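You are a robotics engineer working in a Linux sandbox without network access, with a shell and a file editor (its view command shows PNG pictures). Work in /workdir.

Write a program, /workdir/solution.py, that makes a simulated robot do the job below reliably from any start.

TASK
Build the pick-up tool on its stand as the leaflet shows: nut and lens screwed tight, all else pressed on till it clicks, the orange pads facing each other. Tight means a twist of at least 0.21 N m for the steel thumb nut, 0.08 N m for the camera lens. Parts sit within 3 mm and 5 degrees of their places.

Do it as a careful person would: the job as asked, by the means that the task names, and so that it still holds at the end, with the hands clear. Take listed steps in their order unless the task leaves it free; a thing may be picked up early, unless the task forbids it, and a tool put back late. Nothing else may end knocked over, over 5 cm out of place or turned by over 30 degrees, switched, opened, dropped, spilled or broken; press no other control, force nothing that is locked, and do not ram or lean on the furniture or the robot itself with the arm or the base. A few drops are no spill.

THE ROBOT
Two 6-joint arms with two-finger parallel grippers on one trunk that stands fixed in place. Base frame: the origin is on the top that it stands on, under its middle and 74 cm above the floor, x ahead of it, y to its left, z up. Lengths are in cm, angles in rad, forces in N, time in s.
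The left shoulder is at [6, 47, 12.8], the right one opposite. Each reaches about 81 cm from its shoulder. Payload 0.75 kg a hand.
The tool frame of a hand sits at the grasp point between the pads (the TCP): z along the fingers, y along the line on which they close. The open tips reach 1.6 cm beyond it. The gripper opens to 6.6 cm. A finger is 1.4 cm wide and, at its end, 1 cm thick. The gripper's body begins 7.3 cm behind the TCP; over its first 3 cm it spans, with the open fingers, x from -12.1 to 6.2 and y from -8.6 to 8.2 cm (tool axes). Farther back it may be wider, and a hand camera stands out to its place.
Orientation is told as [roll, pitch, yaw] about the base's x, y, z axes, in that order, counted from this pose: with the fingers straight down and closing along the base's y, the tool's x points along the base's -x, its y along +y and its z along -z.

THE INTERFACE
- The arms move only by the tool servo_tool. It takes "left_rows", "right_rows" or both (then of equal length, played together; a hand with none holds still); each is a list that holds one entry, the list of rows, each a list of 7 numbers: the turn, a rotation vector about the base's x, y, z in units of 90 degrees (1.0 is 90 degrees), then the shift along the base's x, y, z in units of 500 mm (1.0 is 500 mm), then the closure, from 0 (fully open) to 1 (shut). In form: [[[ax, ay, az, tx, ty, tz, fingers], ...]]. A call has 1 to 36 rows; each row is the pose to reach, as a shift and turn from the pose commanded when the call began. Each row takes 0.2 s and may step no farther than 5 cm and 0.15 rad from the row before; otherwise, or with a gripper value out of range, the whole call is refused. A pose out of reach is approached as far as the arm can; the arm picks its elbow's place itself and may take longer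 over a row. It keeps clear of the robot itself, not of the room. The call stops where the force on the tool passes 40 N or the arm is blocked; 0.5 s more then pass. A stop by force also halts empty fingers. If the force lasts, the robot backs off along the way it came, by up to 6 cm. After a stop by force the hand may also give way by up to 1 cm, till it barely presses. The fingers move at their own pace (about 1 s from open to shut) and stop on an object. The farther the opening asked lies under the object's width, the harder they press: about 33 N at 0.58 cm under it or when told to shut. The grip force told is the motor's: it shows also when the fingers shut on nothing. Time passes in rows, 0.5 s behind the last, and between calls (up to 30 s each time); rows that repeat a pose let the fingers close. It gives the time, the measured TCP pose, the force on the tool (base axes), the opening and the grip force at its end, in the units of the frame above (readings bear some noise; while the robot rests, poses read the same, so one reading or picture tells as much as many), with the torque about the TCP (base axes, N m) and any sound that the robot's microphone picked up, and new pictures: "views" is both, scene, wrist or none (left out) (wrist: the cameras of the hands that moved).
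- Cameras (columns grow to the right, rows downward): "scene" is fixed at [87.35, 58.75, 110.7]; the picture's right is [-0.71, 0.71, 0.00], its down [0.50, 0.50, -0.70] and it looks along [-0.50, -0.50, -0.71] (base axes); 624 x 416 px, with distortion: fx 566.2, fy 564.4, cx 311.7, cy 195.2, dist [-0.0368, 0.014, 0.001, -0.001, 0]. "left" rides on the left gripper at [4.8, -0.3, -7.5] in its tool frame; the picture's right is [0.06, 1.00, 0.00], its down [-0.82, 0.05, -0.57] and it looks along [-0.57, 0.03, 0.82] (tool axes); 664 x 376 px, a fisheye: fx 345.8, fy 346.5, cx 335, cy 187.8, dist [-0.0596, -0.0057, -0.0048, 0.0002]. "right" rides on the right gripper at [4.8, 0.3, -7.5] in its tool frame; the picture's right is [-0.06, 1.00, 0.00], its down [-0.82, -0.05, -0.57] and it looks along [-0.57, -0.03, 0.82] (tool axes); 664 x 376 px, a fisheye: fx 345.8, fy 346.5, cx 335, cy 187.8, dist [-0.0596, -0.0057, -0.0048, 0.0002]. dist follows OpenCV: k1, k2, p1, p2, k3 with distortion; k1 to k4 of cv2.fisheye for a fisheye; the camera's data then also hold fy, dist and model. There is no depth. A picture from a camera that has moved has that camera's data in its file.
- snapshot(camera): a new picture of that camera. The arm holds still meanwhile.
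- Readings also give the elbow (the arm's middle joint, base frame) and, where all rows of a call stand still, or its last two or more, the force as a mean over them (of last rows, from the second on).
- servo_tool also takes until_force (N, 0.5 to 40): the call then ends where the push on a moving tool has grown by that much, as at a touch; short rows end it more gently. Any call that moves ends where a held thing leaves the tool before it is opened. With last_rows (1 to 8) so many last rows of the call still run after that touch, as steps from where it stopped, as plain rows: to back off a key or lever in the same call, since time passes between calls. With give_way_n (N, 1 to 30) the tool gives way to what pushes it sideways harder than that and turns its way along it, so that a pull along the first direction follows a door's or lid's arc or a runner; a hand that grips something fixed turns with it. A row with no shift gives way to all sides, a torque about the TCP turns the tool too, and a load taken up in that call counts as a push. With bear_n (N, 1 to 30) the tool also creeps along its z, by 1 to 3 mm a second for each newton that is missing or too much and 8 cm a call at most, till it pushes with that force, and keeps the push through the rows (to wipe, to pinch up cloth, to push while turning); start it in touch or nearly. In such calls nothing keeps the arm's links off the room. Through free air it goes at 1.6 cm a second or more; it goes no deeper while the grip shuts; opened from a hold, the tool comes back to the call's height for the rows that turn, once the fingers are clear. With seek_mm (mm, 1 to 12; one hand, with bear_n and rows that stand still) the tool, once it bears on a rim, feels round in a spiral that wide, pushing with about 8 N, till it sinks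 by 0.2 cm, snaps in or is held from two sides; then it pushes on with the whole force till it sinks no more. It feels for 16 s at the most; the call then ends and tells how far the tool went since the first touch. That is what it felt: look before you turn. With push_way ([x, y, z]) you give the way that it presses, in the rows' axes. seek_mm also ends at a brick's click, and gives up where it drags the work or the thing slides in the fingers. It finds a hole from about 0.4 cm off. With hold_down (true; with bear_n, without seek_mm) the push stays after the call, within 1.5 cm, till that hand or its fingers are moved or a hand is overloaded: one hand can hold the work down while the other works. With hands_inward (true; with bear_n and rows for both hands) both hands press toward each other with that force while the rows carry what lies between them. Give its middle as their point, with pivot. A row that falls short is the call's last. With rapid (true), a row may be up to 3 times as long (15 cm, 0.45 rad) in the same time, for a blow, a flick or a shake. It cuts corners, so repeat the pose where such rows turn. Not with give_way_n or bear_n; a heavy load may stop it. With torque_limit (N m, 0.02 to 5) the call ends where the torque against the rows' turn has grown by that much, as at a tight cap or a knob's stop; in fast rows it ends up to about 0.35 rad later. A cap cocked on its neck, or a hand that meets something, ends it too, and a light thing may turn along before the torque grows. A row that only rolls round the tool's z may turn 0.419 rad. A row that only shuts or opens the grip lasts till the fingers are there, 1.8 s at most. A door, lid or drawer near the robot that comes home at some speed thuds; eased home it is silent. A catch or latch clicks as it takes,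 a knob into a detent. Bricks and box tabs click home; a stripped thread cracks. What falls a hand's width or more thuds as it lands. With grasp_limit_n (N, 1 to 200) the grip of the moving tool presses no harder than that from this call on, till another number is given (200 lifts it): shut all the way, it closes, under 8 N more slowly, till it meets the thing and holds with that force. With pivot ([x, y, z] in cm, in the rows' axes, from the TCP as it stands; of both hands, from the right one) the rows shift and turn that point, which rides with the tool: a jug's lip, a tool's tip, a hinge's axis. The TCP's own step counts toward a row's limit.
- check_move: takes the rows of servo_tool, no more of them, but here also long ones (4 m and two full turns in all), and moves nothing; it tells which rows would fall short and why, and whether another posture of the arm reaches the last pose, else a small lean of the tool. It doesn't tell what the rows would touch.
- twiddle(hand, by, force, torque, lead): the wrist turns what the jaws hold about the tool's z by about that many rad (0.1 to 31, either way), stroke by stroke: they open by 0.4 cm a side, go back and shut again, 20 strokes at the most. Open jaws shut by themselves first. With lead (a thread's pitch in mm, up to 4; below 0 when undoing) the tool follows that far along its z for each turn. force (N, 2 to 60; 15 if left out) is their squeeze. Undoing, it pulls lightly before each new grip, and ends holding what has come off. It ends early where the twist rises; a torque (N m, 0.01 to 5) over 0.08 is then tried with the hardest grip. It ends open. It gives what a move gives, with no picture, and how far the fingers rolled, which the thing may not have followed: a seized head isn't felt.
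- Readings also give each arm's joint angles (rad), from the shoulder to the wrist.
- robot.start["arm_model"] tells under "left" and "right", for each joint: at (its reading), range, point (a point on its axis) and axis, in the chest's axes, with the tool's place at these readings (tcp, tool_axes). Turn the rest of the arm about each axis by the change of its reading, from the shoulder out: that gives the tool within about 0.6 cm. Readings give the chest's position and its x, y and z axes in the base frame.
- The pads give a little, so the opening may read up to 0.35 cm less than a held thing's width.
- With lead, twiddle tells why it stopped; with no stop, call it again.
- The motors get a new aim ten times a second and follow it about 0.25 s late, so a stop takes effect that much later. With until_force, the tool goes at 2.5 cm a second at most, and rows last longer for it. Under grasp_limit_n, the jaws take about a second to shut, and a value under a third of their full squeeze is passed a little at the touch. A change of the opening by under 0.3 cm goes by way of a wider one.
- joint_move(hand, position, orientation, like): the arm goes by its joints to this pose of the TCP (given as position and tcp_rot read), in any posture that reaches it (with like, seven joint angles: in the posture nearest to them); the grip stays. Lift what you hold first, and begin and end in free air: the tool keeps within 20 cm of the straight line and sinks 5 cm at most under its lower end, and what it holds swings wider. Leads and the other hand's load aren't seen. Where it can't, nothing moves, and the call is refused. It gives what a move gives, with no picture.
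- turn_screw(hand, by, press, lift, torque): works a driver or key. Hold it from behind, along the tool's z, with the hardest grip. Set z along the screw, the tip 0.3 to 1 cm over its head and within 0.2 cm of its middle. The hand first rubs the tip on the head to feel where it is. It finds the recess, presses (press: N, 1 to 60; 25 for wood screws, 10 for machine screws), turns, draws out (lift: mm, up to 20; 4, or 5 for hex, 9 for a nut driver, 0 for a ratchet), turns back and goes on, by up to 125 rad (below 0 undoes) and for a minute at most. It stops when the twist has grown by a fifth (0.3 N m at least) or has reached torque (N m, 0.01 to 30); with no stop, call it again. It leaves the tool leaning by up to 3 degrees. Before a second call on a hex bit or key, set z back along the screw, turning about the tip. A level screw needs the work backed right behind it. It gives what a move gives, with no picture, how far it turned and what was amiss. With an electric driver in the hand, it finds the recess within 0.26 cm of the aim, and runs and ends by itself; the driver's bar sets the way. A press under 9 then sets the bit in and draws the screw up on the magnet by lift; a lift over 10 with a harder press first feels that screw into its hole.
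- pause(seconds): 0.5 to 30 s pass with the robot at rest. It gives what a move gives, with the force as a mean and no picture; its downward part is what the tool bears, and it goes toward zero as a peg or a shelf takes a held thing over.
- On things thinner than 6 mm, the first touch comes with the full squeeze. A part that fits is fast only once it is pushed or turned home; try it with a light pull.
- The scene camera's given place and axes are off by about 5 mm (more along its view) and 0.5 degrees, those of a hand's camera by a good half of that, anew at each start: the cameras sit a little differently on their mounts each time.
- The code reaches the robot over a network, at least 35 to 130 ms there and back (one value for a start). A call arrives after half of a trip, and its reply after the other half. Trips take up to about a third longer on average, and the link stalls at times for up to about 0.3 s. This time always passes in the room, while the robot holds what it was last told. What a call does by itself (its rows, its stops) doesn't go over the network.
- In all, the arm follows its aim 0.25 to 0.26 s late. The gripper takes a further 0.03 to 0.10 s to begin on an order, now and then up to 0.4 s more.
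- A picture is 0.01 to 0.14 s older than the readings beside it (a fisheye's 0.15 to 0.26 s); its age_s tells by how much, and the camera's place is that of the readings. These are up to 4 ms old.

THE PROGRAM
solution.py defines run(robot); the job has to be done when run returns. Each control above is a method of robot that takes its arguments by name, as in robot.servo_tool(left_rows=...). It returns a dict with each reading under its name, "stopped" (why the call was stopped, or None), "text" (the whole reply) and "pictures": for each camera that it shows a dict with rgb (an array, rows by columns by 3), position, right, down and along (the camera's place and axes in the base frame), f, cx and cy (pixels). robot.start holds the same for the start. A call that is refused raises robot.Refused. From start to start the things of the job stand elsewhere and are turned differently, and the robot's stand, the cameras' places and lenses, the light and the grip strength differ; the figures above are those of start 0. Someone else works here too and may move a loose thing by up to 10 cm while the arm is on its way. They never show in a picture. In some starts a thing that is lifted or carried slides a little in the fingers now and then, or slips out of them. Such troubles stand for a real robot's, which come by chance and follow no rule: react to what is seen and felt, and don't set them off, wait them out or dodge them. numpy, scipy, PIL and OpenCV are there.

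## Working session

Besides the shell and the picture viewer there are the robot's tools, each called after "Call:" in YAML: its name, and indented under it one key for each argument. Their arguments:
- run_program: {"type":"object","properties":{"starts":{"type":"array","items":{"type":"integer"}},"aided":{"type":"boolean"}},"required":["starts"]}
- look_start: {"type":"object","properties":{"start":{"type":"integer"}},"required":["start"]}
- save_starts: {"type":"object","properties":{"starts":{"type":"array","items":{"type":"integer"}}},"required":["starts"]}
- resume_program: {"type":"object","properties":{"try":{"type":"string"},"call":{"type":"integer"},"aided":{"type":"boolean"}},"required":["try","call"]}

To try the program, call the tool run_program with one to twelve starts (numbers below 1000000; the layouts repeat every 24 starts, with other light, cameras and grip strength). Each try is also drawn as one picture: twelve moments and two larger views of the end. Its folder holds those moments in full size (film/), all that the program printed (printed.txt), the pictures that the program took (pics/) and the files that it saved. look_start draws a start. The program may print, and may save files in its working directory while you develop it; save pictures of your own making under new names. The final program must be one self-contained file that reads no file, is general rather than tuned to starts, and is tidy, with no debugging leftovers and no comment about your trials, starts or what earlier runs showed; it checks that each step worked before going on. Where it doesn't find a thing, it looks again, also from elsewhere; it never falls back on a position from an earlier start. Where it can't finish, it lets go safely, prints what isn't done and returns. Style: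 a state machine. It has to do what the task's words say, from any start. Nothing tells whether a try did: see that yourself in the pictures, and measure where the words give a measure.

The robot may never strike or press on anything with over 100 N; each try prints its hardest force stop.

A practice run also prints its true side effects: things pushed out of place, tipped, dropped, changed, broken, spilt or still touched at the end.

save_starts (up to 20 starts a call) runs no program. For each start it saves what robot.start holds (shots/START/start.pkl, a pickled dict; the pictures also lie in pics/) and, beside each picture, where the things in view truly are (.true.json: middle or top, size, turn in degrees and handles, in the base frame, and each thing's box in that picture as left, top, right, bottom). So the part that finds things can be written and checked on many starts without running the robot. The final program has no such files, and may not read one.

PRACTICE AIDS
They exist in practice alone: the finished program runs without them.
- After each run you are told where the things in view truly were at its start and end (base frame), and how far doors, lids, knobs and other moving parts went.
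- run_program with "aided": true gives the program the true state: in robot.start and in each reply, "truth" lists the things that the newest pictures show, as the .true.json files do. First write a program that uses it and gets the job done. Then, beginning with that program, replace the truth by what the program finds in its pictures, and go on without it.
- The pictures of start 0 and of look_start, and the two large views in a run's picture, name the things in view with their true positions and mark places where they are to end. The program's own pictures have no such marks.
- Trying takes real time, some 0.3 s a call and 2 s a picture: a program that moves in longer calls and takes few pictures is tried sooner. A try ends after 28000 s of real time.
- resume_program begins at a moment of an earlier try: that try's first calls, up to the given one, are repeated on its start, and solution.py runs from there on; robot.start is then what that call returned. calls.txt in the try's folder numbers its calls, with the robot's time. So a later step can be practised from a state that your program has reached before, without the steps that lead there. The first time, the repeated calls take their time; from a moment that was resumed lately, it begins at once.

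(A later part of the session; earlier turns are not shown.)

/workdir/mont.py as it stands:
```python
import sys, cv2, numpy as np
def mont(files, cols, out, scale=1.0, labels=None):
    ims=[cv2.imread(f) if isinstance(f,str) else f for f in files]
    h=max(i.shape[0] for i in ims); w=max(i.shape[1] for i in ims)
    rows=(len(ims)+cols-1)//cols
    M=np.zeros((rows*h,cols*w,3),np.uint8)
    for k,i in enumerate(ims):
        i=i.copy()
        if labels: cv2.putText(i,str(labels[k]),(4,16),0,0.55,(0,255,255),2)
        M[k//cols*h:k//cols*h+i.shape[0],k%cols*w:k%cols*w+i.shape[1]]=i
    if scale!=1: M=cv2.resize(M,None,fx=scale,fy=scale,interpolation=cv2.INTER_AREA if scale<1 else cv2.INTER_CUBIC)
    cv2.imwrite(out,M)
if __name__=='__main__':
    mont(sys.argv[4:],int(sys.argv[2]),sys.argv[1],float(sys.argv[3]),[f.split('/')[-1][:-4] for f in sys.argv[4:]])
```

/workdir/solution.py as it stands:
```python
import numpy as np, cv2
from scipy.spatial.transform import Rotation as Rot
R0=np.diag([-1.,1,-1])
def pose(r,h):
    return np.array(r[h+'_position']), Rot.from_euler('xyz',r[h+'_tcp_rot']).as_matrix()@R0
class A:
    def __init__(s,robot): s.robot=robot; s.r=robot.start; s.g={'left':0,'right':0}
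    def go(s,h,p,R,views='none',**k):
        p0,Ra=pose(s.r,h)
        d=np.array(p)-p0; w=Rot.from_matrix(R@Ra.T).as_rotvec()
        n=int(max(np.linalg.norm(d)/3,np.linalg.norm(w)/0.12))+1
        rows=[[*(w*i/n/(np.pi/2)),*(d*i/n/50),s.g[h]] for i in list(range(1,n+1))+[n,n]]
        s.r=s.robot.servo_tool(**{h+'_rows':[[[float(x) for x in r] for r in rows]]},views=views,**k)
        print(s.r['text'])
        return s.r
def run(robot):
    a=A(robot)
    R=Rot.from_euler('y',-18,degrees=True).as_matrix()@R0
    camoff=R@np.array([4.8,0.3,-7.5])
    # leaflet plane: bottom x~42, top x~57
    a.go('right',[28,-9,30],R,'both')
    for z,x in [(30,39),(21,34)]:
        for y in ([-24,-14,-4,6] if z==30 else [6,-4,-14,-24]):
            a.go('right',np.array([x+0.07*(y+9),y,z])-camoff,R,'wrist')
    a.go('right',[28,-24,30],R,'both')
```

View /workdir/v/a.png

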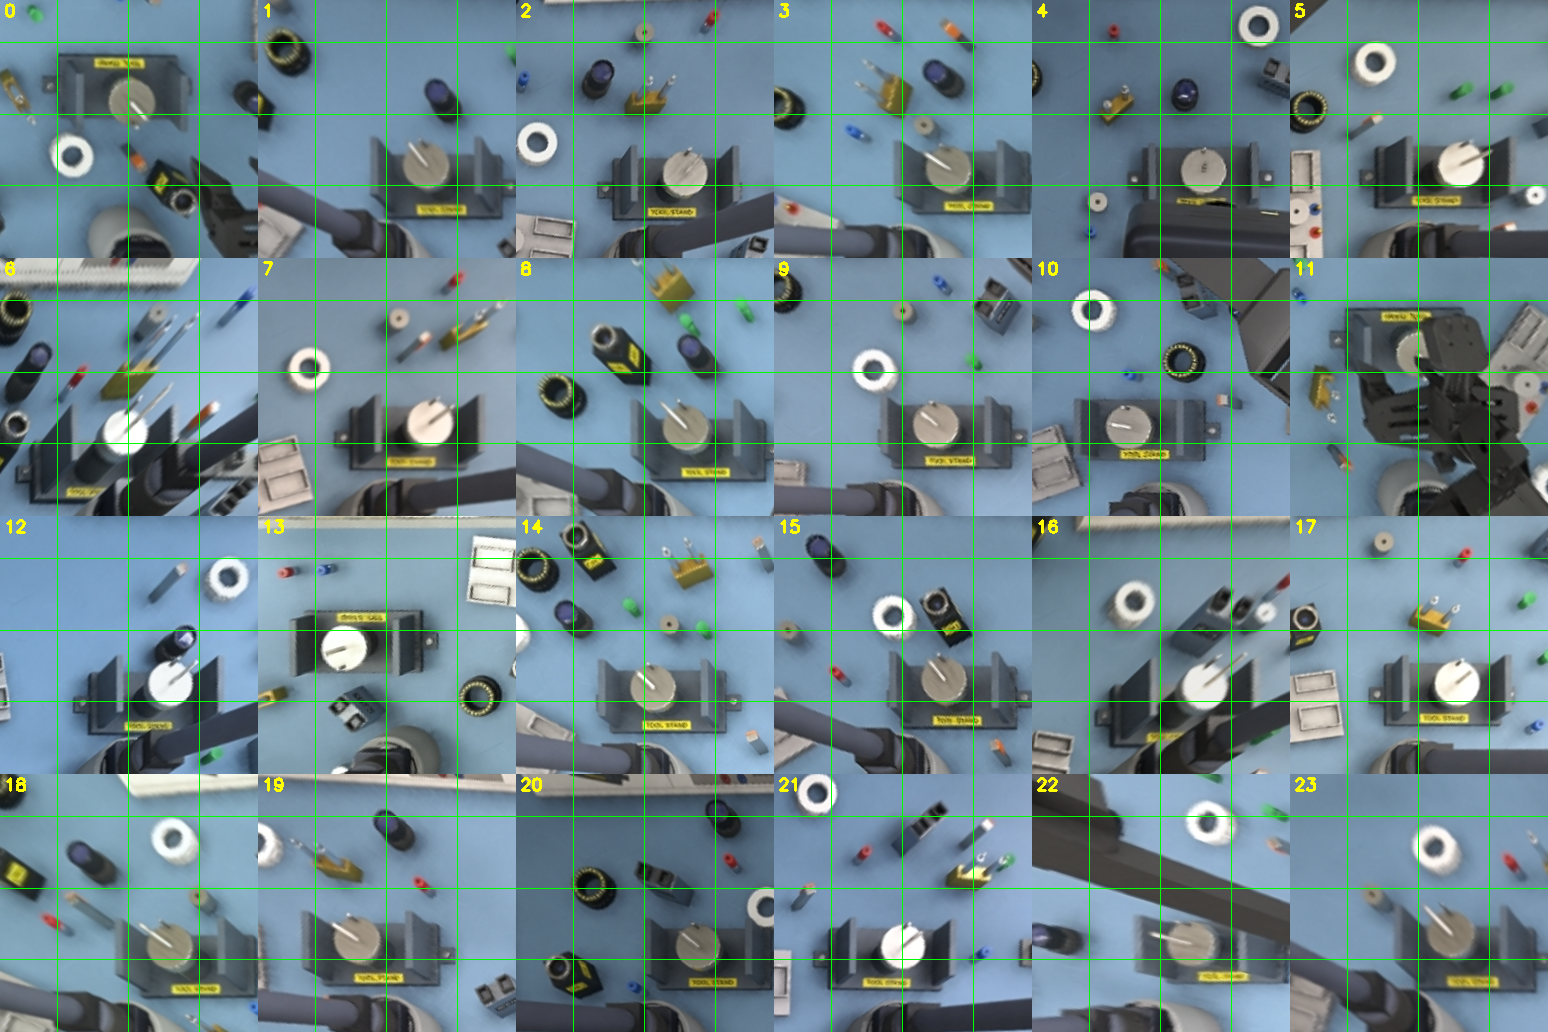

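```bash
cd /workdir; cat > dev/lib0.py <<'E'
import numpy as np, cv2, pickle, time, os
from scipy.spatial.transform import Rotation as Rot
R0=np.diag([-1.,1,-1])
def rv(w): return Rot.from_rotvec(w).as_matrix()
def lg(R): return Rot.from_matrix(R).as_rotvec()
def down(yaw,pitch=0): return rv([0,0,np.radians(yaw)])@rv([0,np.radians(pitch),0])@R0
def pose(r,h):
    return np.array(r[h+'_position']), Rot.from_euler('xyz',r[h+'_tcp_rot']).as_matrix()@R0
CAM=np.array([4.75,0,-7.55])
class A:
    def __init__(s,robot):
        s.robot=robot; s.r=robot.start; s.g={'left':0,'right':0}; s.log=[]
        s.cmd={h:pose(s.r,h) for h in s.g}
        s.rec('start',{},robot.start)
    def rec(s,tag,kw,r):
        s.log.append(dict(tag=tag,kw=kw,r=r,cmd=dict(s.cmd)))
    def save(s): pickle.dump(s.log,open('log.pkl','wb'))
    def rows(s,h,poses):
        p0,Ra=s.cmd[h]
        return [[[float(x) for x in [*(lg(R@Ra.T)/(np.pi/2)),*((p-p0)/50),s.g[h]]] for p,R in poses]]
    def play(s,h,poses,views='none',tag='',**k):
        rows=s.rows(h,poses)
        s.r=s.robot.servo_tool(**{h+'_rows':rows},views=views,**k)
        s.cmd[h]=poses[-1]
        if s.r['stopped']: print(tag,'STOP',s.r['stopped']); s.cmd[h]=pose(s.r,h)
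        s.rec(tag,dict(h=h,**k),s.r)
        return s.r
    def line(s,h,p,R,step=3,hold=2):
        p0,Ra=s.cmd[h]; d=np.array(p,float)-p0; w=lg(R@Ra.T)
        n=int(max(np.linalg.norm(d)/step,np.linalg.norm(w)/0.13))+1
        return [(p0+d*i/n,rv(w*i/n)@Ra) for i in list(range(1,n+1))+[n]*hold]
    def go(s,h,p,R,views='none',tag='',step=3,hold=2,**k):
        return s.play(h,s.line(h,p,R,step,hold),views,tag,**k)
    def check(s,h,p,R):
        return s.robot.check_move(**{h+'_rows':s.rows(h,[(np.array(p,float),R)])})
E
cat > dev/e1.py <<'E'
def run(robot):
    a=A(robot); print(os.getcwd(), os.listdir('.'), os.path.exists('/workdir/dev'))
    T={}
    t0=time.time()
    h='left'
    a.go('right',[33,-35,28],down(0))
    # plate at 4.2,18.1 ; views
    for p,yaw,pit in [([7,18,14],0,0),([7,18,8],0,0),([8,18,16],0,20),([4,18,12],40,10),([4,20,12],80,10),([4,14,8],90,0),([4,22,8],90,0),([5,20,12],130,10)]:
        a.go(h,p,down(yaw,pit),'wrist','plate')
        print(pose(a.r,h)[0],time.time()-t0)
    for p,yaw,pit in [([16.6,23.7,5],60,0),([16.6,23.7,5],0,0),([19.2,13.9,5],0,0),([19.2,13.9,5],-60,-20),([27.9,16.1,6],-60,0),([27.9,16.1,5],-60,-20),([36,19,12],0,0),([41.3,19.1,8],-60,0),([34.8,-1.5,14],-60,0),([34.8,-1.5,5],-60,0),([30,3,12],-60,0),([27.8,5.3,7],-60,0),([24.9,-1.9,10],-60,0),([24.9,-1.9,10],0,0),
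       ([14,-5,16],0,0),([13,-5,11],0,0),([13,-5,12],-45,0),([13,-5,12],-70,-10),([13,-5,12],45,0)]:
        a.go(h,p,down(yaw,pit),'wrist','part')
        print(pose(a.r,h)[0],time.time()-t0)
    a.go(h,[13,-5,12],down(0),'both','part')
    print(a.r['text']); print(a.r.keys())
    p=np.array([13,-5,12.])
    for ax in range(3):
        for d in [1]*8+[-1]*14+[1]*6:
            p=p+np.eye(3)[ax]*0.1*d
            a.go(h,p,down(0),tag='step',hold=1)
    print(time.time()-t0)
    a.go(h,[25,25,25],down(0))
    h='right'
    for p,yaw,pit in [([12.2,-22.7,14],0,0),([12.2,-22.7,8],0,0),([12.2,-22.7,8],60,0),([12.2,-22.7,8],120,0),([14.2,-31,7],60,0),([1,-15.8,8],60,0),([1,-15.8,8],0,0),([1,-15.8,8],-50,0),([36,-40,10],0,0),([36,-40,5],0,0),([36,-40,5],0,-25)]:
        a.go(h,p,down(yaw,pit),'wrist','part')
        print(pose(a.r,h)[0],time.time()-t0)
    a.save()
E
cat dev/lib0.py dev/e1.py > solution.py
```

```text
(no output)
```

Call:
run_program:
  starts: [2]
  aided: true

```text
start 2: the program ran to its end; ended at 174 s after 125 calls; force stops 0; side effects: none; picture: runs/005_start2/film.png
truly, at the start (base frame, cm): adapter plate middle [4.2, 18.1, 1.2], turned -98.0 degrees; steel thumb nut middle [34.8, -1.5, 1.0], turned 118.0 degrees; red air coupling middle [36.9, -11.4, 1.3], turned 116.0 degrees; blue air coupling middle [27.9, 16.1, 1.3], turned 130.0 degrees; black camera middle [41.3, 19.1, 2.5], turned -55.0 degrees; camera lens middle [27.8, 5.3, 1.8], turned -47.0 degrees; ring light middle [16.6, 23.7, 0.8], turned -102.0 degrees; white diffuser middle [19.2, 13.9, 0.6], turned -22.0 degrees; gripper body middle [1.0, -15.8, 2.0], turned 166.0 degrees; vacuum block middle [24.9, -1.9, 3.1], turned 93.0 degrees; gripper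 finger middle [25.2, -39.0, 2.2], turned 92.0 degrees; suction cup middle [9.3, -34.0, 1.0], turned -90.0 degrees; gripper finger middle [12.2, -22.7, 2.2], turned -109.0 degrees; suction cup middle [36.0, -40.1, 1.0], turned 149.0 degrees; leaflet middle [50.8, -7.9, 13.3], turned -88.0 degrees; finger rest middle [14.2, -31.0, 0.7], turned -90.0 degrees
truly, at the end (base frame, cm): adapter plate middle [4.2, 18.1, 1.2], turned -98.0 degrees; steel thumb nut middle [34.8, -1.5, 1.0], turned 118.0 degrees; red air coupling middle [36.9, -11.4, 1.3], turned 116.0 degrees; blue air coupling middle [27.9, 16.1, 1.3], turned 130.0 degrees; black camera middle [41.3, 19.1, 2.5], turned -55.0 degrees; camera lens middle [28.0, 5.6, 1.8], turned -45.0 degrees; ring light middle [16.6, 23.7, 0.8], turned -102.0 degrees; white diffuser middle [19.2, 13.9, 0.6], turned -22.0 degrees; gripper body middle [1.0, -15.8, 2.0], turned 166.0 degrees; vacuum block middle [24.9, -1.9, 3.1], turned 93.0 degrees; gripper finger middle [25.2, -39.0, 2.2], turned 92.0 degrees; suction cup middle [9.3, -34.0, 1.0], turned -90.0 degrees; gripper finger middle [12.2, -22.7, 2.2], turned -109.0 degrees; suction cup middle [36.0, -40.1, 1.0], turned 149.0 degrees; finger rest middle [14.2, -31.0, 0.7], turned -90.0 degrees; leaflet middle [50.8, -7.9, 13.3], turned -88.0 degrees
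4.52] 28.437353372573853
[16.06 29.78  4.71] 31.89546799659729
[18.66 20.66  4.56] 34.65505051612854
[18.36 19.98  4.46] 38.31378769874573
[26.76 22.59  5.34] 41.04048776626587
[27.01 22.14  4.37] 43.46464991569519
[34.92 25.14 11.31] 46.2660391330719
[40.19 25.29  7.19] 48.92588496208191
[34.28  5.05 12.87] 51.54831862449646
[34.29  4.87  4.57] 53.802345991134644
[29.59  8.93 10.41] 56.117252826690674
[27.36 11.43  5.67] 58.13174510002136
[24.29  4.63  9.08] 60.354209423065186
[24.1   4.38  9.09] 62.96448469161987
[13.53  1.39 14.38] 65.29807448387146
[12.4   1.1  10.48] 67.3250572681427
[12.66  1.06 10.34] 69.74191331863403
[12.56  1.11 10.58] 72.05993890762329
[12.21  1.34 11.08] 75.36523461341858
t: 61.6
left_position: [12.58, 1.08, 10.36]
left_tcp_rot: [0.15, 0.044, -0.812]
left_wrist_force: [1.0, -12.1, -0.8]
left_mean force: [1.91, -13.67, -0.42]
left_torque: [-0.06, 0.06, 0.15]
left_gripper_width: 6.6
left_grasp_force: 0.0
left_joint angles: [1.468, 0.497, 0.0, 1.283, -0.093, 1.489, 0.665]
left_elbow: [8.04, 27.55, 36.24]
right_position: [33.12, -34.97, 28.43]
right_tcp_rot: [0.014, 0.008, 0.0]
right_wrist_force: [0.0, 0.2, 0.2]
right_mean force: [0.88, 0.39, 0.15]
right_torque: [-0.02, 0.01, -0.04]
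right_gripper_width: 6.62
right_grasp_force: 0.2
right_joint angles: [0.407, -0.192, 0.0, 1.595, 0.017, 1.742, 0.408]
right_elbow: [6.09, -46.88, 43.49]
left joints allow a turn about the tool's z of: [3.665, -2.269]
chest position: [0.02, -0.01, 12.79]
chest axes: [[1.0, 0.0, 0.0], [0.0, 1.0, 0.0], [0.0, 0.0, 1.0]]
dict_keys(['stopped', 'text', 't', 'left_position', 'left_tcp_rot', 'left_wrist_force', 'left_mean force', 'left_torque', 'left_gripper_width', 'left_grasp_force', 'left_joint angles', 'left_elbow', 'right_position', 'right_tcp_rot', 'right_wrist_force', 'right_mean force', 'right_torque', 'right_gripper_width', 'right_grasp_force', 'right_joint angles', 'right_elbow', "left joints allow a turn about the tool's z of", 'chest position', 'chest axes', 'truth', 'pictures'])
133.49967622756958
[ 12.07 -23.    14.79] 138.94389581680298
[ 12.13 -22.95   8.91] 141.17445611953735
[ 11.87 -23.15   8.72] 144.01536536216736
[ 11.98 -23.36   8.52] 147.0319185256958
[ 13.97 -31.28   7.7 ] 149.9089651107788
[  1.03 -16.5    8.28] 152.47846460342407
[  1.04 -16.46   8.36] 155.32222962379456
[  1.13 -16.52   8.51] 157.97089624404907
[ 35.16 -40.36  10.49] 161.84123158454895
[ 35.61 -40.25   5.88] 164.42191624641418
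[ 35.72 -40.37   5.45] 166.66331315040588
```

```bash
cd /workdir; ls runs/005_start2; head -14 runs/005_start2/printed.txt; python3 -c "
import pickle
L=pickle.load(open('runs/005_start2/log.pkl','rb'))
for e in L[:8]: print(e['r']['text'][:40].replace('\n',' '),[l for l in e['r']['text'].split('\n') if ':' not in l or len(l)>90], e['cmd']['left'][0], e['r']['left_position'],e['r']['left_tcp_rot'],e['r']['left_joint angles'])
print(L[3]['r']['truth'])
"
```

```text
calls.txt
film
film.png
log.pkl
pics
printed.txt
solution.py
/workdir/runs/005_start2 ['.link', 'solution.py', 'printed.txt', 'pics'] True
[ 7.19 18.3  14.45] 5.72002100944519
[ 7.03 18.33  8.46] 8.511167287826538
[ 7.78 18.5  15.45] 11.325586795806885
[ 4.15 18.13 12.15] 14.580257654190063
[ 4.03 20.14 12.15] 17.85522222518921
[ 3.95 19.56 11.24] 20.119579553604126
[ 4.39 25.92 11.63] 22.546663761138916
[ 4.33 26.03 11.66] 24.74994158744812
[15.84 30.1   4.52] 28.437353372573853
[16.06 29.78  4.71] 31.89546799659729
[18.66 20.66  4.56] 34.65505051612854
[18.36 19.98  4.46] 38.31378769874573
[26.76 22.59  5.34] 41.04048776626587
t: 0.0 left_position: [27.0, 23.05, 33.4 [] [27.   23.05 33.49] [27.0, 23.05, 33.49] [0.014, 0.012, -0.002] [0.852, -0.063, 0.0, 1.283, 0.0, 1.941, 0.848]
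t: 3.0 left_position: [27.03, 23.08, 33. [] [27.   23.05 33.49] [27.03, 23.08, 33.49] [0.016, 0.011, -0.002] [0.852, -0.063, 0.0, 1.283, -0.002, 1.941, 0.848]
t: 5.9 left_position: [7.19, 18.3, 14.45 [] [ 7. 18. 14.] [7.19, 18.3, 14.45] [-0.003, -0.009, 0.002] [1.534, -0.195, 0.0, 2.07, -0.009, 1.264, 1.538]
t: 7.5 left_position: [7.03, 18.33, 8.46 [] [ 7. 18.  8.] [7.03, 18.33, 8.46] [-0.005, -0.009, 0.002] [1.541, -0.113, 0.0, 2.201, -0.009, 1.049, 1.546]
t: 9.1 left_position: [7.78, 18.5, 15.45 [] [ 8. 18. 16.] [7.78, 18.5, 15.45] [0.021, 0.342, 0.011] [1.285, -0.148, 0.0, 2.026, 0.33, 1.391, 1.21]
t: 11.3 left_position: [4.15, 18.13, 12. [] [ 4. 18. 12.] [4.15, 18.13, 12.15] [0.0, 0.152, 0.696] [1.553, -0.223, 0.0, 2.187, 0.134, 1.086, 2.192]
t: 13.4 left_position: [4.03, 20.14, 12. [] [ 4. 20. 12.] [4.03, 20.14, 12.15] [-0.023, 0.142, 1.335] [1.642, -0.319, 0.0, 2.274, 0.002, 1.042, 2.978]
t: 14.3 left_position: [3.95, 19.56, 11. ['left hand out of reach, approached as far as the arm can: row 1 (row 1: joint 6 at its end (1 is at the shoulder); short by 1.0 cm and 0.035 rad)'] [ 4. 14.  8.] [3.95, 19.56, 11.24] [-0.016, 0.11, 1.337] [1.644, -0.265, 0.0, 2.255, 0.003, 1.038, 2.979]
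[{'name': 'adapter plate', 'centre': [4.2, 18.1, 1.2], 'size': [19.0, 9.6, 2.4], 'yaw': -98.0, 'tilt': 0, 'foot_top_z': [0.0, 2.4]}, {'name': 'steel thumb nut', 'centre': [34.8, -1.5, 1.0], 'size': [2.8, 2.8, 1.9], 'yaw': 118.0, 'tilt': 0, 'foot_top_z': [0.0, 1.9]}, {'name': 'red air coupling', 'centre': [36.9, -11.4, 1.3], 'size': [1.4, 1.4, 2.5], 'yaw': 116.0, 'tilt': 0, 'foot_top_z': [0.0, 2.5]}, {'name': 'blue air coupling', 'centre': [27.9, 16.1, 1.3], 'size': [1.4, 1.4, 2.5], 'yaw': 130.0, 'tilt': 0, 'foot_top_z': [0.0, 2.5]}, {'name': 'black camera', 'centre': [41.3, 19.1, 2.5], 'size': [4.0, 4.0, 5.0], 'yaw': -55.0, 'tilt': 0, 'foot_top_z': [0.0, 5.0]}, {'name': 'camera lens', 'centre': [27.8, 5.3, 1.8], 'size': [3.9, 3.9, 3.6], 'yaw': -47.0, 'tilt': 0, 'foot_top_z': [0.0, 3.6]}, {'name': 'ring light', 'centre': [16.6, 23.7, 0.8], 'size': [5.8, 5.8, 1.6], 'yaw': -102.0, 'tilt': 0, 'foot_top_z': [0.0, 1.6]}, {'name': 'white diffuser', 'centre': [19.2, 13.9, 0.6], 'size': [5.8, 5.7, 1.1], 'yaw': -22.0, 'tilt': 0, 'foot_top_z': [0.0, 1.1]}, {'name': 'gripper body', 'centre': [1.0, -15.8, 2.0], 'size': [5.2, 2.6, 4.0], 'yaw': 166.0, 'tilt': 0, 'foot_top_z': [0.0, 4.0]}, {'name': 'vacuum block', 'centre': [24.9, -1.9, 3.1], 'size': [5.0, 1.8, 6.1], 'yaw': 93.0, 'tilt': 0, 'foot_top_z': [0.0, 6.1]}, {'name': 'gripper finger', 'centre': [25.2, -39.0, 2.2], 'size': [1.3, 1.4, 4.4], 'yaw': 92.0, 'tilt': 0, 'foot_top_z': [0.0, 4.4]}, {'name': 'suction cup', 'centre': [9.3, -34.0, 1.0], 'size': [1.8, 1.8, 1.9], 'yaw': -90.0, 'tilt': 0, 'foot_top_z': [0.0, 1.9]}, {'name': 'gripper finger', 'centre': [12.2, -22.7, 2.2], 'size': [1.3, 1.4, 4.4], 'yaw': -109.0, 'tilt': 0, 'foot_top_z': [0.0, 4.4]}, {'name': 'suction cup', 'centre': [36.0, -40.1, 1.0], 'size': [1.8, 1.8, 1.9], 'yaw':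 149.0, 'tilt': 0, 'foot_top_z': [0.0, 1.9]}, {'name': 'finger rest', 'centre': [14.2, -31.0, 0.7], 'size': [9.0, 4.0, 1.4], 'yaw': -90.0, 'tilt': 0, 'foot_top_z': [0.0, 1.4]}, {'name': 'leaflet', 'centre': [50.8, -7.9, 13.3], 'size': [42.0, 19.3, 26.5], 'yaw': -88.0, 'tilt': 0, 'foot_top_z': [0.0, 26.5]}]
```

View /workdir/runs/005_start2/film.png

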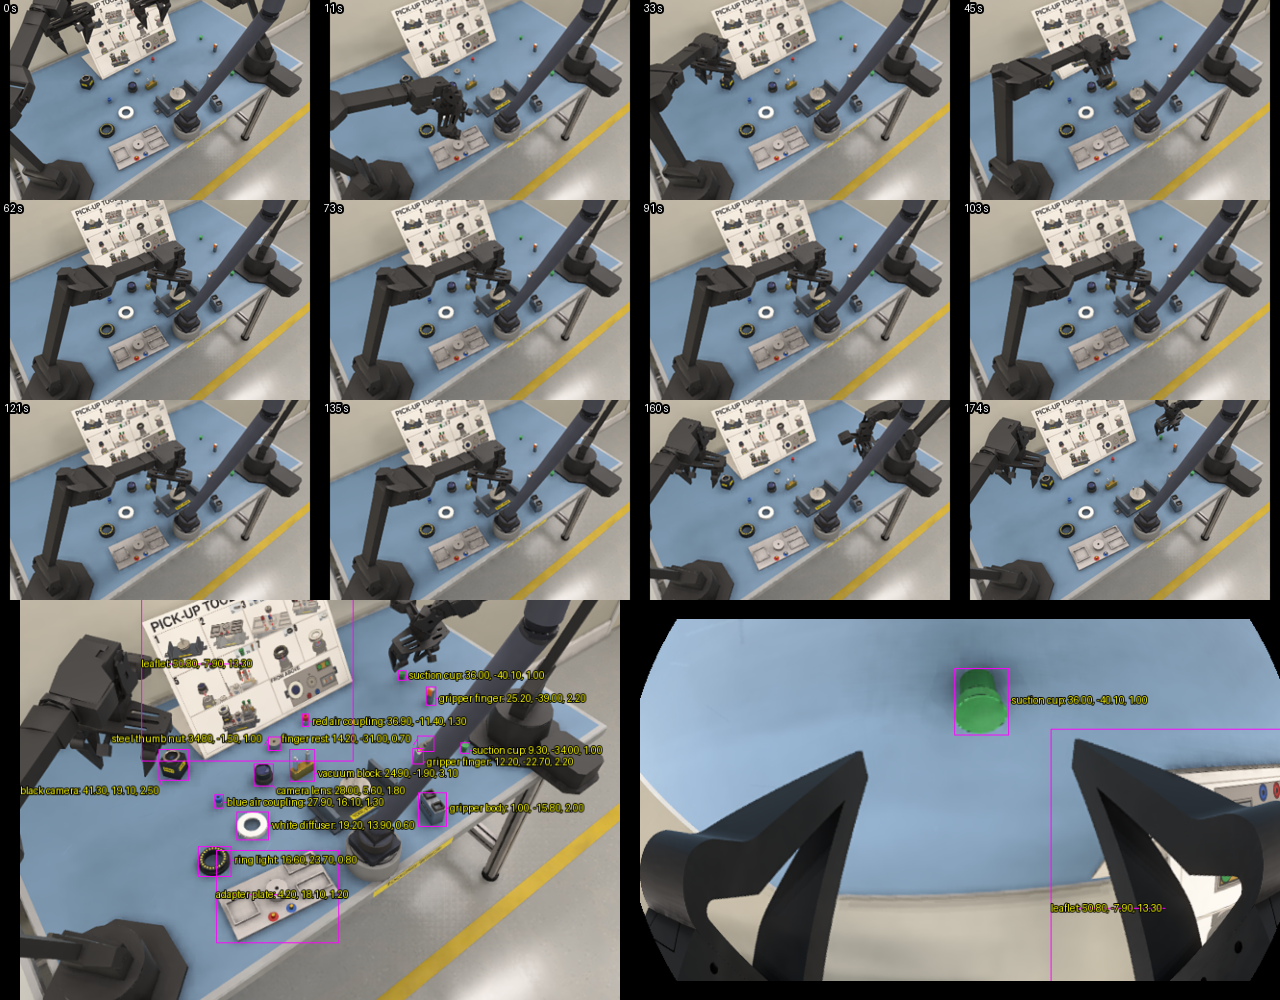

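```bash
cd /workdir; ls runs/005_start2/pics | tr '\n' ' '; cd runs/005_start2/pics; python3 /workdir/mont.py /workdir/v/a.png 3 1 00[1-4]_left.png 0{10,12,14,16,17,18,19,21}_left.png;  cd /workdir; python3 -c "
import pickle,numpy as np
L=pickle.load(open('runs/005_start2/log.pkl','rb'))
S=[e for e in L if e['tag']=='step']
for e in S[::2]: print((e['cmd']['left'][0]-S[0]['cmd']['left'][0]).round(2),(np.array(e['r']['left_position'])-S[0]['r']['left_position']).round(2),e['r']['left_tcp_rot'],e['r']['left_joint angles'],e['r']['left_wrist_force'])
"
```

```text
000_left.json 000_left.png 000_right.json 000_right.png 000_scene.json 000_scene.png 002_left.json 002_left.png 004_left.json 004_left.png 005_left.json 005_left.png 006_left.json 006_left.png 008_left.json 008_left.png 009_left.json 009_left.png 010_left.json 010_left.png 011_left.json 011_left.png 012_left.json 012_left.png 014_left.json 014_left.png 015_left.json 015_left.png 016_left.json 016_left.png 018_left.json 018_left.png 019_left.json 019_left.png 020_left.json 020_left.png 022_left.json 022_left.png 023_left.json 023_left.png 025_left.json 025_left.png 026_left.json 026_left.png 027_left.json 027_left.png 028_left.json 028_left.png 030_left.json 030_left.png 031_left.json 031_left.png 032_left.json 032_left.png 034_left.json 034_left.png 035_left.json 035_left.png 036_left.json 036_left.png 038_left.json 038_left.png 038_scene.json 038_scene.png 137_right.json 137_right.png 138_right.json 138_right.png 140_right.json 140_right.png 141_right.json 141_right.png 142_right.json 142_right.png 144_right.json 144_right.png 145_right.json 145_right.png 146_right.json 146_right.png 147_right.json 147_right.png 149_right.json 149_right.png 150_right.json 150_right.png [0. 0. 0.] [0. 0. 0.] [0.15, 0.043, -0.813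] [1.47, 0.497, 0.0, 1.283, -0.093, 1.489, 0.663] [1.3, -12.0, -1.4]
[0.2 0.  0. ] [0.   0.03 0.04] [0.15, 0.044, -0.818] [1.47, 0.496, 0.0, 1.285, -0.093, 1.489, 0.66] [1.4, -16.2, 0.3]
[0.4 0.  0. ] [0.01 0.03 0.07] [0.15, 0.043, -0.822] [1.468, 0.494, 0.0, 1.285, -0.094, 1.489, 0.656] [1.3, -8.6, -0.9]
[0.6 0.  0. ] [0.15 0.05 0.09] [0.15, 0.043, -0.822] [1.466, 0.494, 0.0, 1.285, -0.094, 1.489, 0.653] [0.3, -8.2, -1.0]
[0.6 0.  0. ] [0.23 0.07 0.11] [0.15, 0.043, -0.822] [1.464, 0.494, 0.0, 1.286, -0.094, 1.489, 0.651] [1.1, -7.5, -1.2]
[0.4 0.  0. ] [0.24 0.07 0.13] [0.15, 0.043, -0.822] [1.464, 0.492, 0.0, 1.286, -0.094, 1.489, 0.651] [0.8, -6.0, -0.4]
[0.2 0.  0. ] [0.25 0.05 0.15] [0.15, 0.042, -0.822] [1.464, 0.492, 0.0, 1.286, -0.094, 1.487, 0.651] [1.3, -12.2, 0.7]
[0. 0. 0.] [0.22 0.12 0.14] [0.152, 0.044, -0.822] [1.464, 0.492, 0.0, 1.288, -0.094, 1.489, 0.653] [1.2, -3.1, -2.5]
[-0.2  0.   0. ] [-0.05  0.09  0.17] [0.152, 0.042, -0.822] [1.47, 0.49, 0.0, 1.288, -0.094, 1.489, 0.658] [1.3, -9.8, -0.1]
[-0.4  0.   0. ] [-0.19  0.12  0.19] [0.152, 0.043, -0.822] [1.473, 0.49, 0.0, 1.288, -0.094, 1.491, 0.661] [2.1, -12.2, 0.4]
[-0.6  0.   0. ] [-0.4   0.11  0.19] [0.152, 0.042, -0.822] [1.477, 0.489, 0.0, 1.29, -0.094, 1.491, 0.665] [2.0, -10.5, -0.1]
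[-0.6  0.   0. ] [-0.45  0.08  0.2 ] [0.152, 0.042, -0.822] [1.478, 0.489, 0.0, 1.29, -0.094, 1.491, 0.667] [1.3, -7.3, -0.1]
[-0.4  0.   0. ] [-0.46  0.08  0.22] [0.152, 0.042, -0.822] [1.478, 0.489, 0.0, 1.29, -0.094, 1.491, 0.667] [0.2, -3.4, -2.1]
[-0.2  0.   0. ] [-0.45  0.07  0.24] [0.152, 0.042, -0.822] [1.478, 0.489, 0.0, 1.29, -0.094, 1.491, 0.665] [-0.2, -2.7, -1.9]
[-0.1  0.1  0. ] [-0.43  0.09  0.27] [0.15, 0.042, -0.822] [1.478, 0.487, 0.0, 1.29, -0.094, 1.491, 0.665] [-0.4, -7.5, -0.5]
[-0.1  0.3  0. ] [-0.39  0.22  0.07] [0.152, 0.042, -0.824] [1.477, 0.485, 0.0, 1.3, -0.094, 1.484, 0.663] [0.5, -15.7, 0.5]
[-0.1  0.5  0. ] [-0.4   0.38  0.12] [0.152, 0.044, -0.824] [1.477, 0.48, 0.0, 1.307, -0.094, 1.482, 0.663] [0.1, -15.5, -0.5]
[-0.1  0.7  0. ] [-0.41  0.56  0.05] [0.152, 0.044, -0.824] [1.477, 0.475, 0.0, 1.319, -0.094, 1.477, 0.663] [0.8, -16.2, -0.4]
[-0.1  0.7  0. ] [-0.43  0.73  0.12] [0.152, 0.042, -0.824] [1.477, 0.468, 0.0, 1.328, -0.094, 1.473, 0.663] [0.3, -6.2, -1.4]
[-0.1  0.5  0. ] [-0.4   0.67  0.27] [0.15, 0.042, -0.824] [1.477, 0.468, 0.0, 1.325, -0.094, 1.477, 0.663] [-1.4, 7.4, -2.8]
[-0.1  0.3  0. ] [-0.36  0.64  0.35] [0.15, 0.04, -0.824] [1.477, 0.468, 0.0, 1.319, -0.094, 1.478, 0.663] [-0.6, 8.9, -2.9]
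[-0.1  0.1  0. ] [-0.33  0.45  0.65] [0.146, 0.037, -0.822] [1.477, 0.468, 0.0, 1.309, -0.094, 1.484, 0.663] [-1.0, 12.6, -2.8]
[-0.1 -0.1  0. ] [-0.33  0.21  0.73] [0.145, 0.035, -0.822] [1.475, 0.473, 0.0, 1.297, -0.094, 1.489, 0.663] [-1.5, 14.5, -2.9]
[-0.1 -0.3  0. ] [-0.3  -0.03  0.8 ] [0.145, 0.033, -0.822] [1.475, 0.482, 0.0, 1.281, -0.094, 1.496, 0.663] [-1.9, 14.2, -2.7]
[-0.1 -0.5  0. ] [-0.28 -0.18  0.78] [0.145, 0.035, -0.822] [1.475, 0.487, 0.0, 1.272, -0.094, 1.499, 0.663] [-2.1, 15.0, -2.9]
[-0.1 -0.5  0. ] [-0.25 -0.36  0.7 ] [0.145, 0.033, -0.822] [1.475, 0.494, 0.0, 1.264, -0.094, 1.501, 0.663] [0.0, 6.9, -0.8]
[-0.1 -0.3  0. ] [-0.24 -0.35  0.59] [0.145, 0.033, -0.822] [1.475, 0.494, 0.0, 1.267, -0.094, 1.496, 0.663] [0.8, -9.7, 2.1]
[-0.1 -0.1  0. ] [-0.26 -0.2   0.41] [0.148, 0.037, -0.822] [1.475, 0.494, 0.0, 1.274, -0.094, 1.494, 0.663] [1.5, -12.2, 0.8]
[-0.1  0.   0.1] [-0.28 -0.03  0.22] [0.15, 0.042, -0.822] [1.475, 0.494, 0.0, 1.281, -0.094, 1.492, 0.663] [0.8, -15.2, 1.2]
[-0.1  0.   0.3] [-0.28  0.05  0.41] [0.15, 0.04, -0.822] [1.475, 0.489, 0.0, 1.285, -0.094, 1.494, 0.663] [1.2, -15.2, -0.1]
[-0.1  0.   0.5] [-0.31  0.26  0.5 ] [0.157, 0.049, -0.82] [1.475, 0.487, 0.0, 1.283, -0.094, 1.506, 0.663] [-1.1, 3.4, -5.6]
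[-0.1  0.   0.7] [-0.3   0.24  0.55] [0.157, 0.049, -0.82] [1.475, 0.487, 0.0, 1.283, -0.094, 1.508, 0.663] [-0.4, -3.1, -4.1]
[-0.1  0.   0.7] [-0.29  0.28  0.63] [0.157, 0.049, -0.82] [1.475, 0.485, 0.0, 1.281, -0.094, 1.51, 0.661] [-0.2, -0.3, -3.2]
[-0.1  0.   0.5] [-0.29  0.2   0.65] [0.155, 0.045, -0.82] [1.475, 0.485, 0.0, 1.281, -0.094, 1.506, 0.661] [-0.7, 1.1, -2.8]
[-0.1  0.   0.3] [-0.29  0.09  0.66] [0.15, 0.04, -0.82] [1.475, 0.485, 0.0, 1.279, -0.094, 1.501, 0.661] [-0.2, -3.9, -0.2]
[-0.1  0.   0.1] [-0.25 -0.04  0.66] [0.147, 0.037, -0.822] [1.475, 0.485, 0.0, 1.279, -0.094, 1.496, 0.661] [0.3, -5.8, 1.0]
[-0.1  0.  -0.1] [-0.22 -0.11  0.61] [0.143, 0.033, -0.822] [1.475, 0.485, 0.0, 1.281, -0.094, 1.491, 0.661] [1.3, -8.2, 1.6]
[-0.1  0.  -0.3] [-0.24 -0.14  0.56] [0.143, 0.031, -0.822] [1.475, 0.485, 0.0, 1.283, -0.094, 1.485, 0.661] [0.4, -7.2, 2.5]
[-0.1  0.  -0.5] [-0.26 -0.03  0.23] [0.143, 0.033, -0.824] [1.475, 0.485, 0.0, 1.295, -0.094, 1.477, 0.661] [0.6, -8.0, 2.0]
[-0.1  0.  -0.5] [-0.25 -0.04  0.16] [0.143, 0.031, -0.824] [1.475, 0.485, 0.0, 1.297, -0.094, 1.473, 0.661] [-0.1, -4.8, 1.5]
[-0.1  0.  -0.3] [-0.26  0.04  0.16] [0.145, 0.035, -0.824] [1.475, 0.485, 0.0, 1.297, -0.094, 1.477, 0.661] [-0.1, 4.4, -0.8]
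[-0.1  0.  -0.1] [-0.28  0.19  0.23] [0.15, 0.041, -0.822] [1.475, 0.485, 0.0, 1.297, -0.094, 1.485, 0.661] [-0.2, 1.9, -2.5][ WARN:0@0.113] global loadsave.cpp:275 findDecoder imread_('017_left.png'): can't open/read file: check file path/integrity
[ WARN:0@0.137] global loadsave.cpp:275 findDecoder imread_('021_left.png'): can't open/read file: check file path/integrity
Traceback (most recent call last):
  File "/workdir/mont.py", line 14, in <module>
    mont(sys.argv[4:],int(sys.argv[2]),sys.argv[1],float(sys.argv[3]),[f.split('/')[-1][:-4] for f in sys.argv[4:]])
    ~~~~^^^^^^^^^^^^^^^^^^^^^^^^^^^^^^^^^^^^^^^^^^^^^^^^^^^^^^^^^^^^^^^^^^^^^^^^^^^^^^^^^^^^^^^^^^^^^^^^^^^^^^^^^^^^
  File "/workdir/mont.py", line 4, in mont
    h=max(i.shape[0] for i in ims); w=max(i.shape[1] for i in ims)
  File "/workdir/mont.py", line 4, in <genexpr>
    h=max(i.shape[0] for i in ims); w=max(i.shape[1] for i in ims)
          ^^^^^^^
AttributeError: 'NoneType' object has no attribute 'shape'
```

View /workdir/v/a.png

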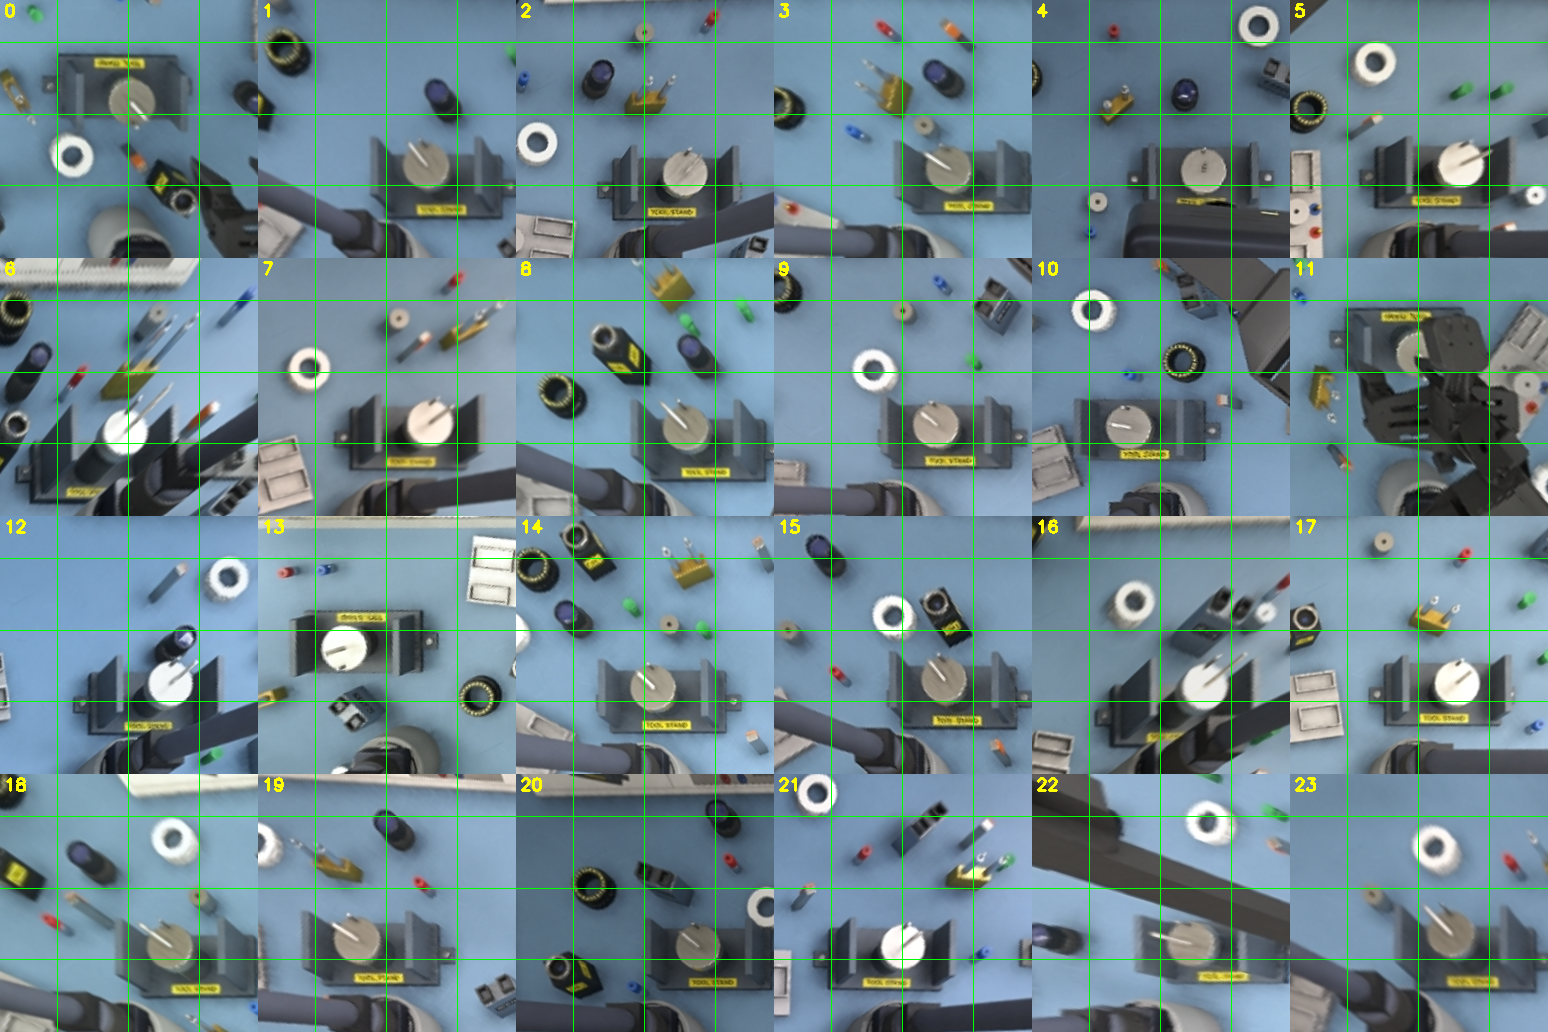

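```bash
cd /workdir/runs/005_start2/pics; python3 /workdir/mont.py /workdir/v/a.png 3 1 0{04,05,08,12,18,20,22,26,28,30,32,34}_left.png
```

```text
(no output)
```

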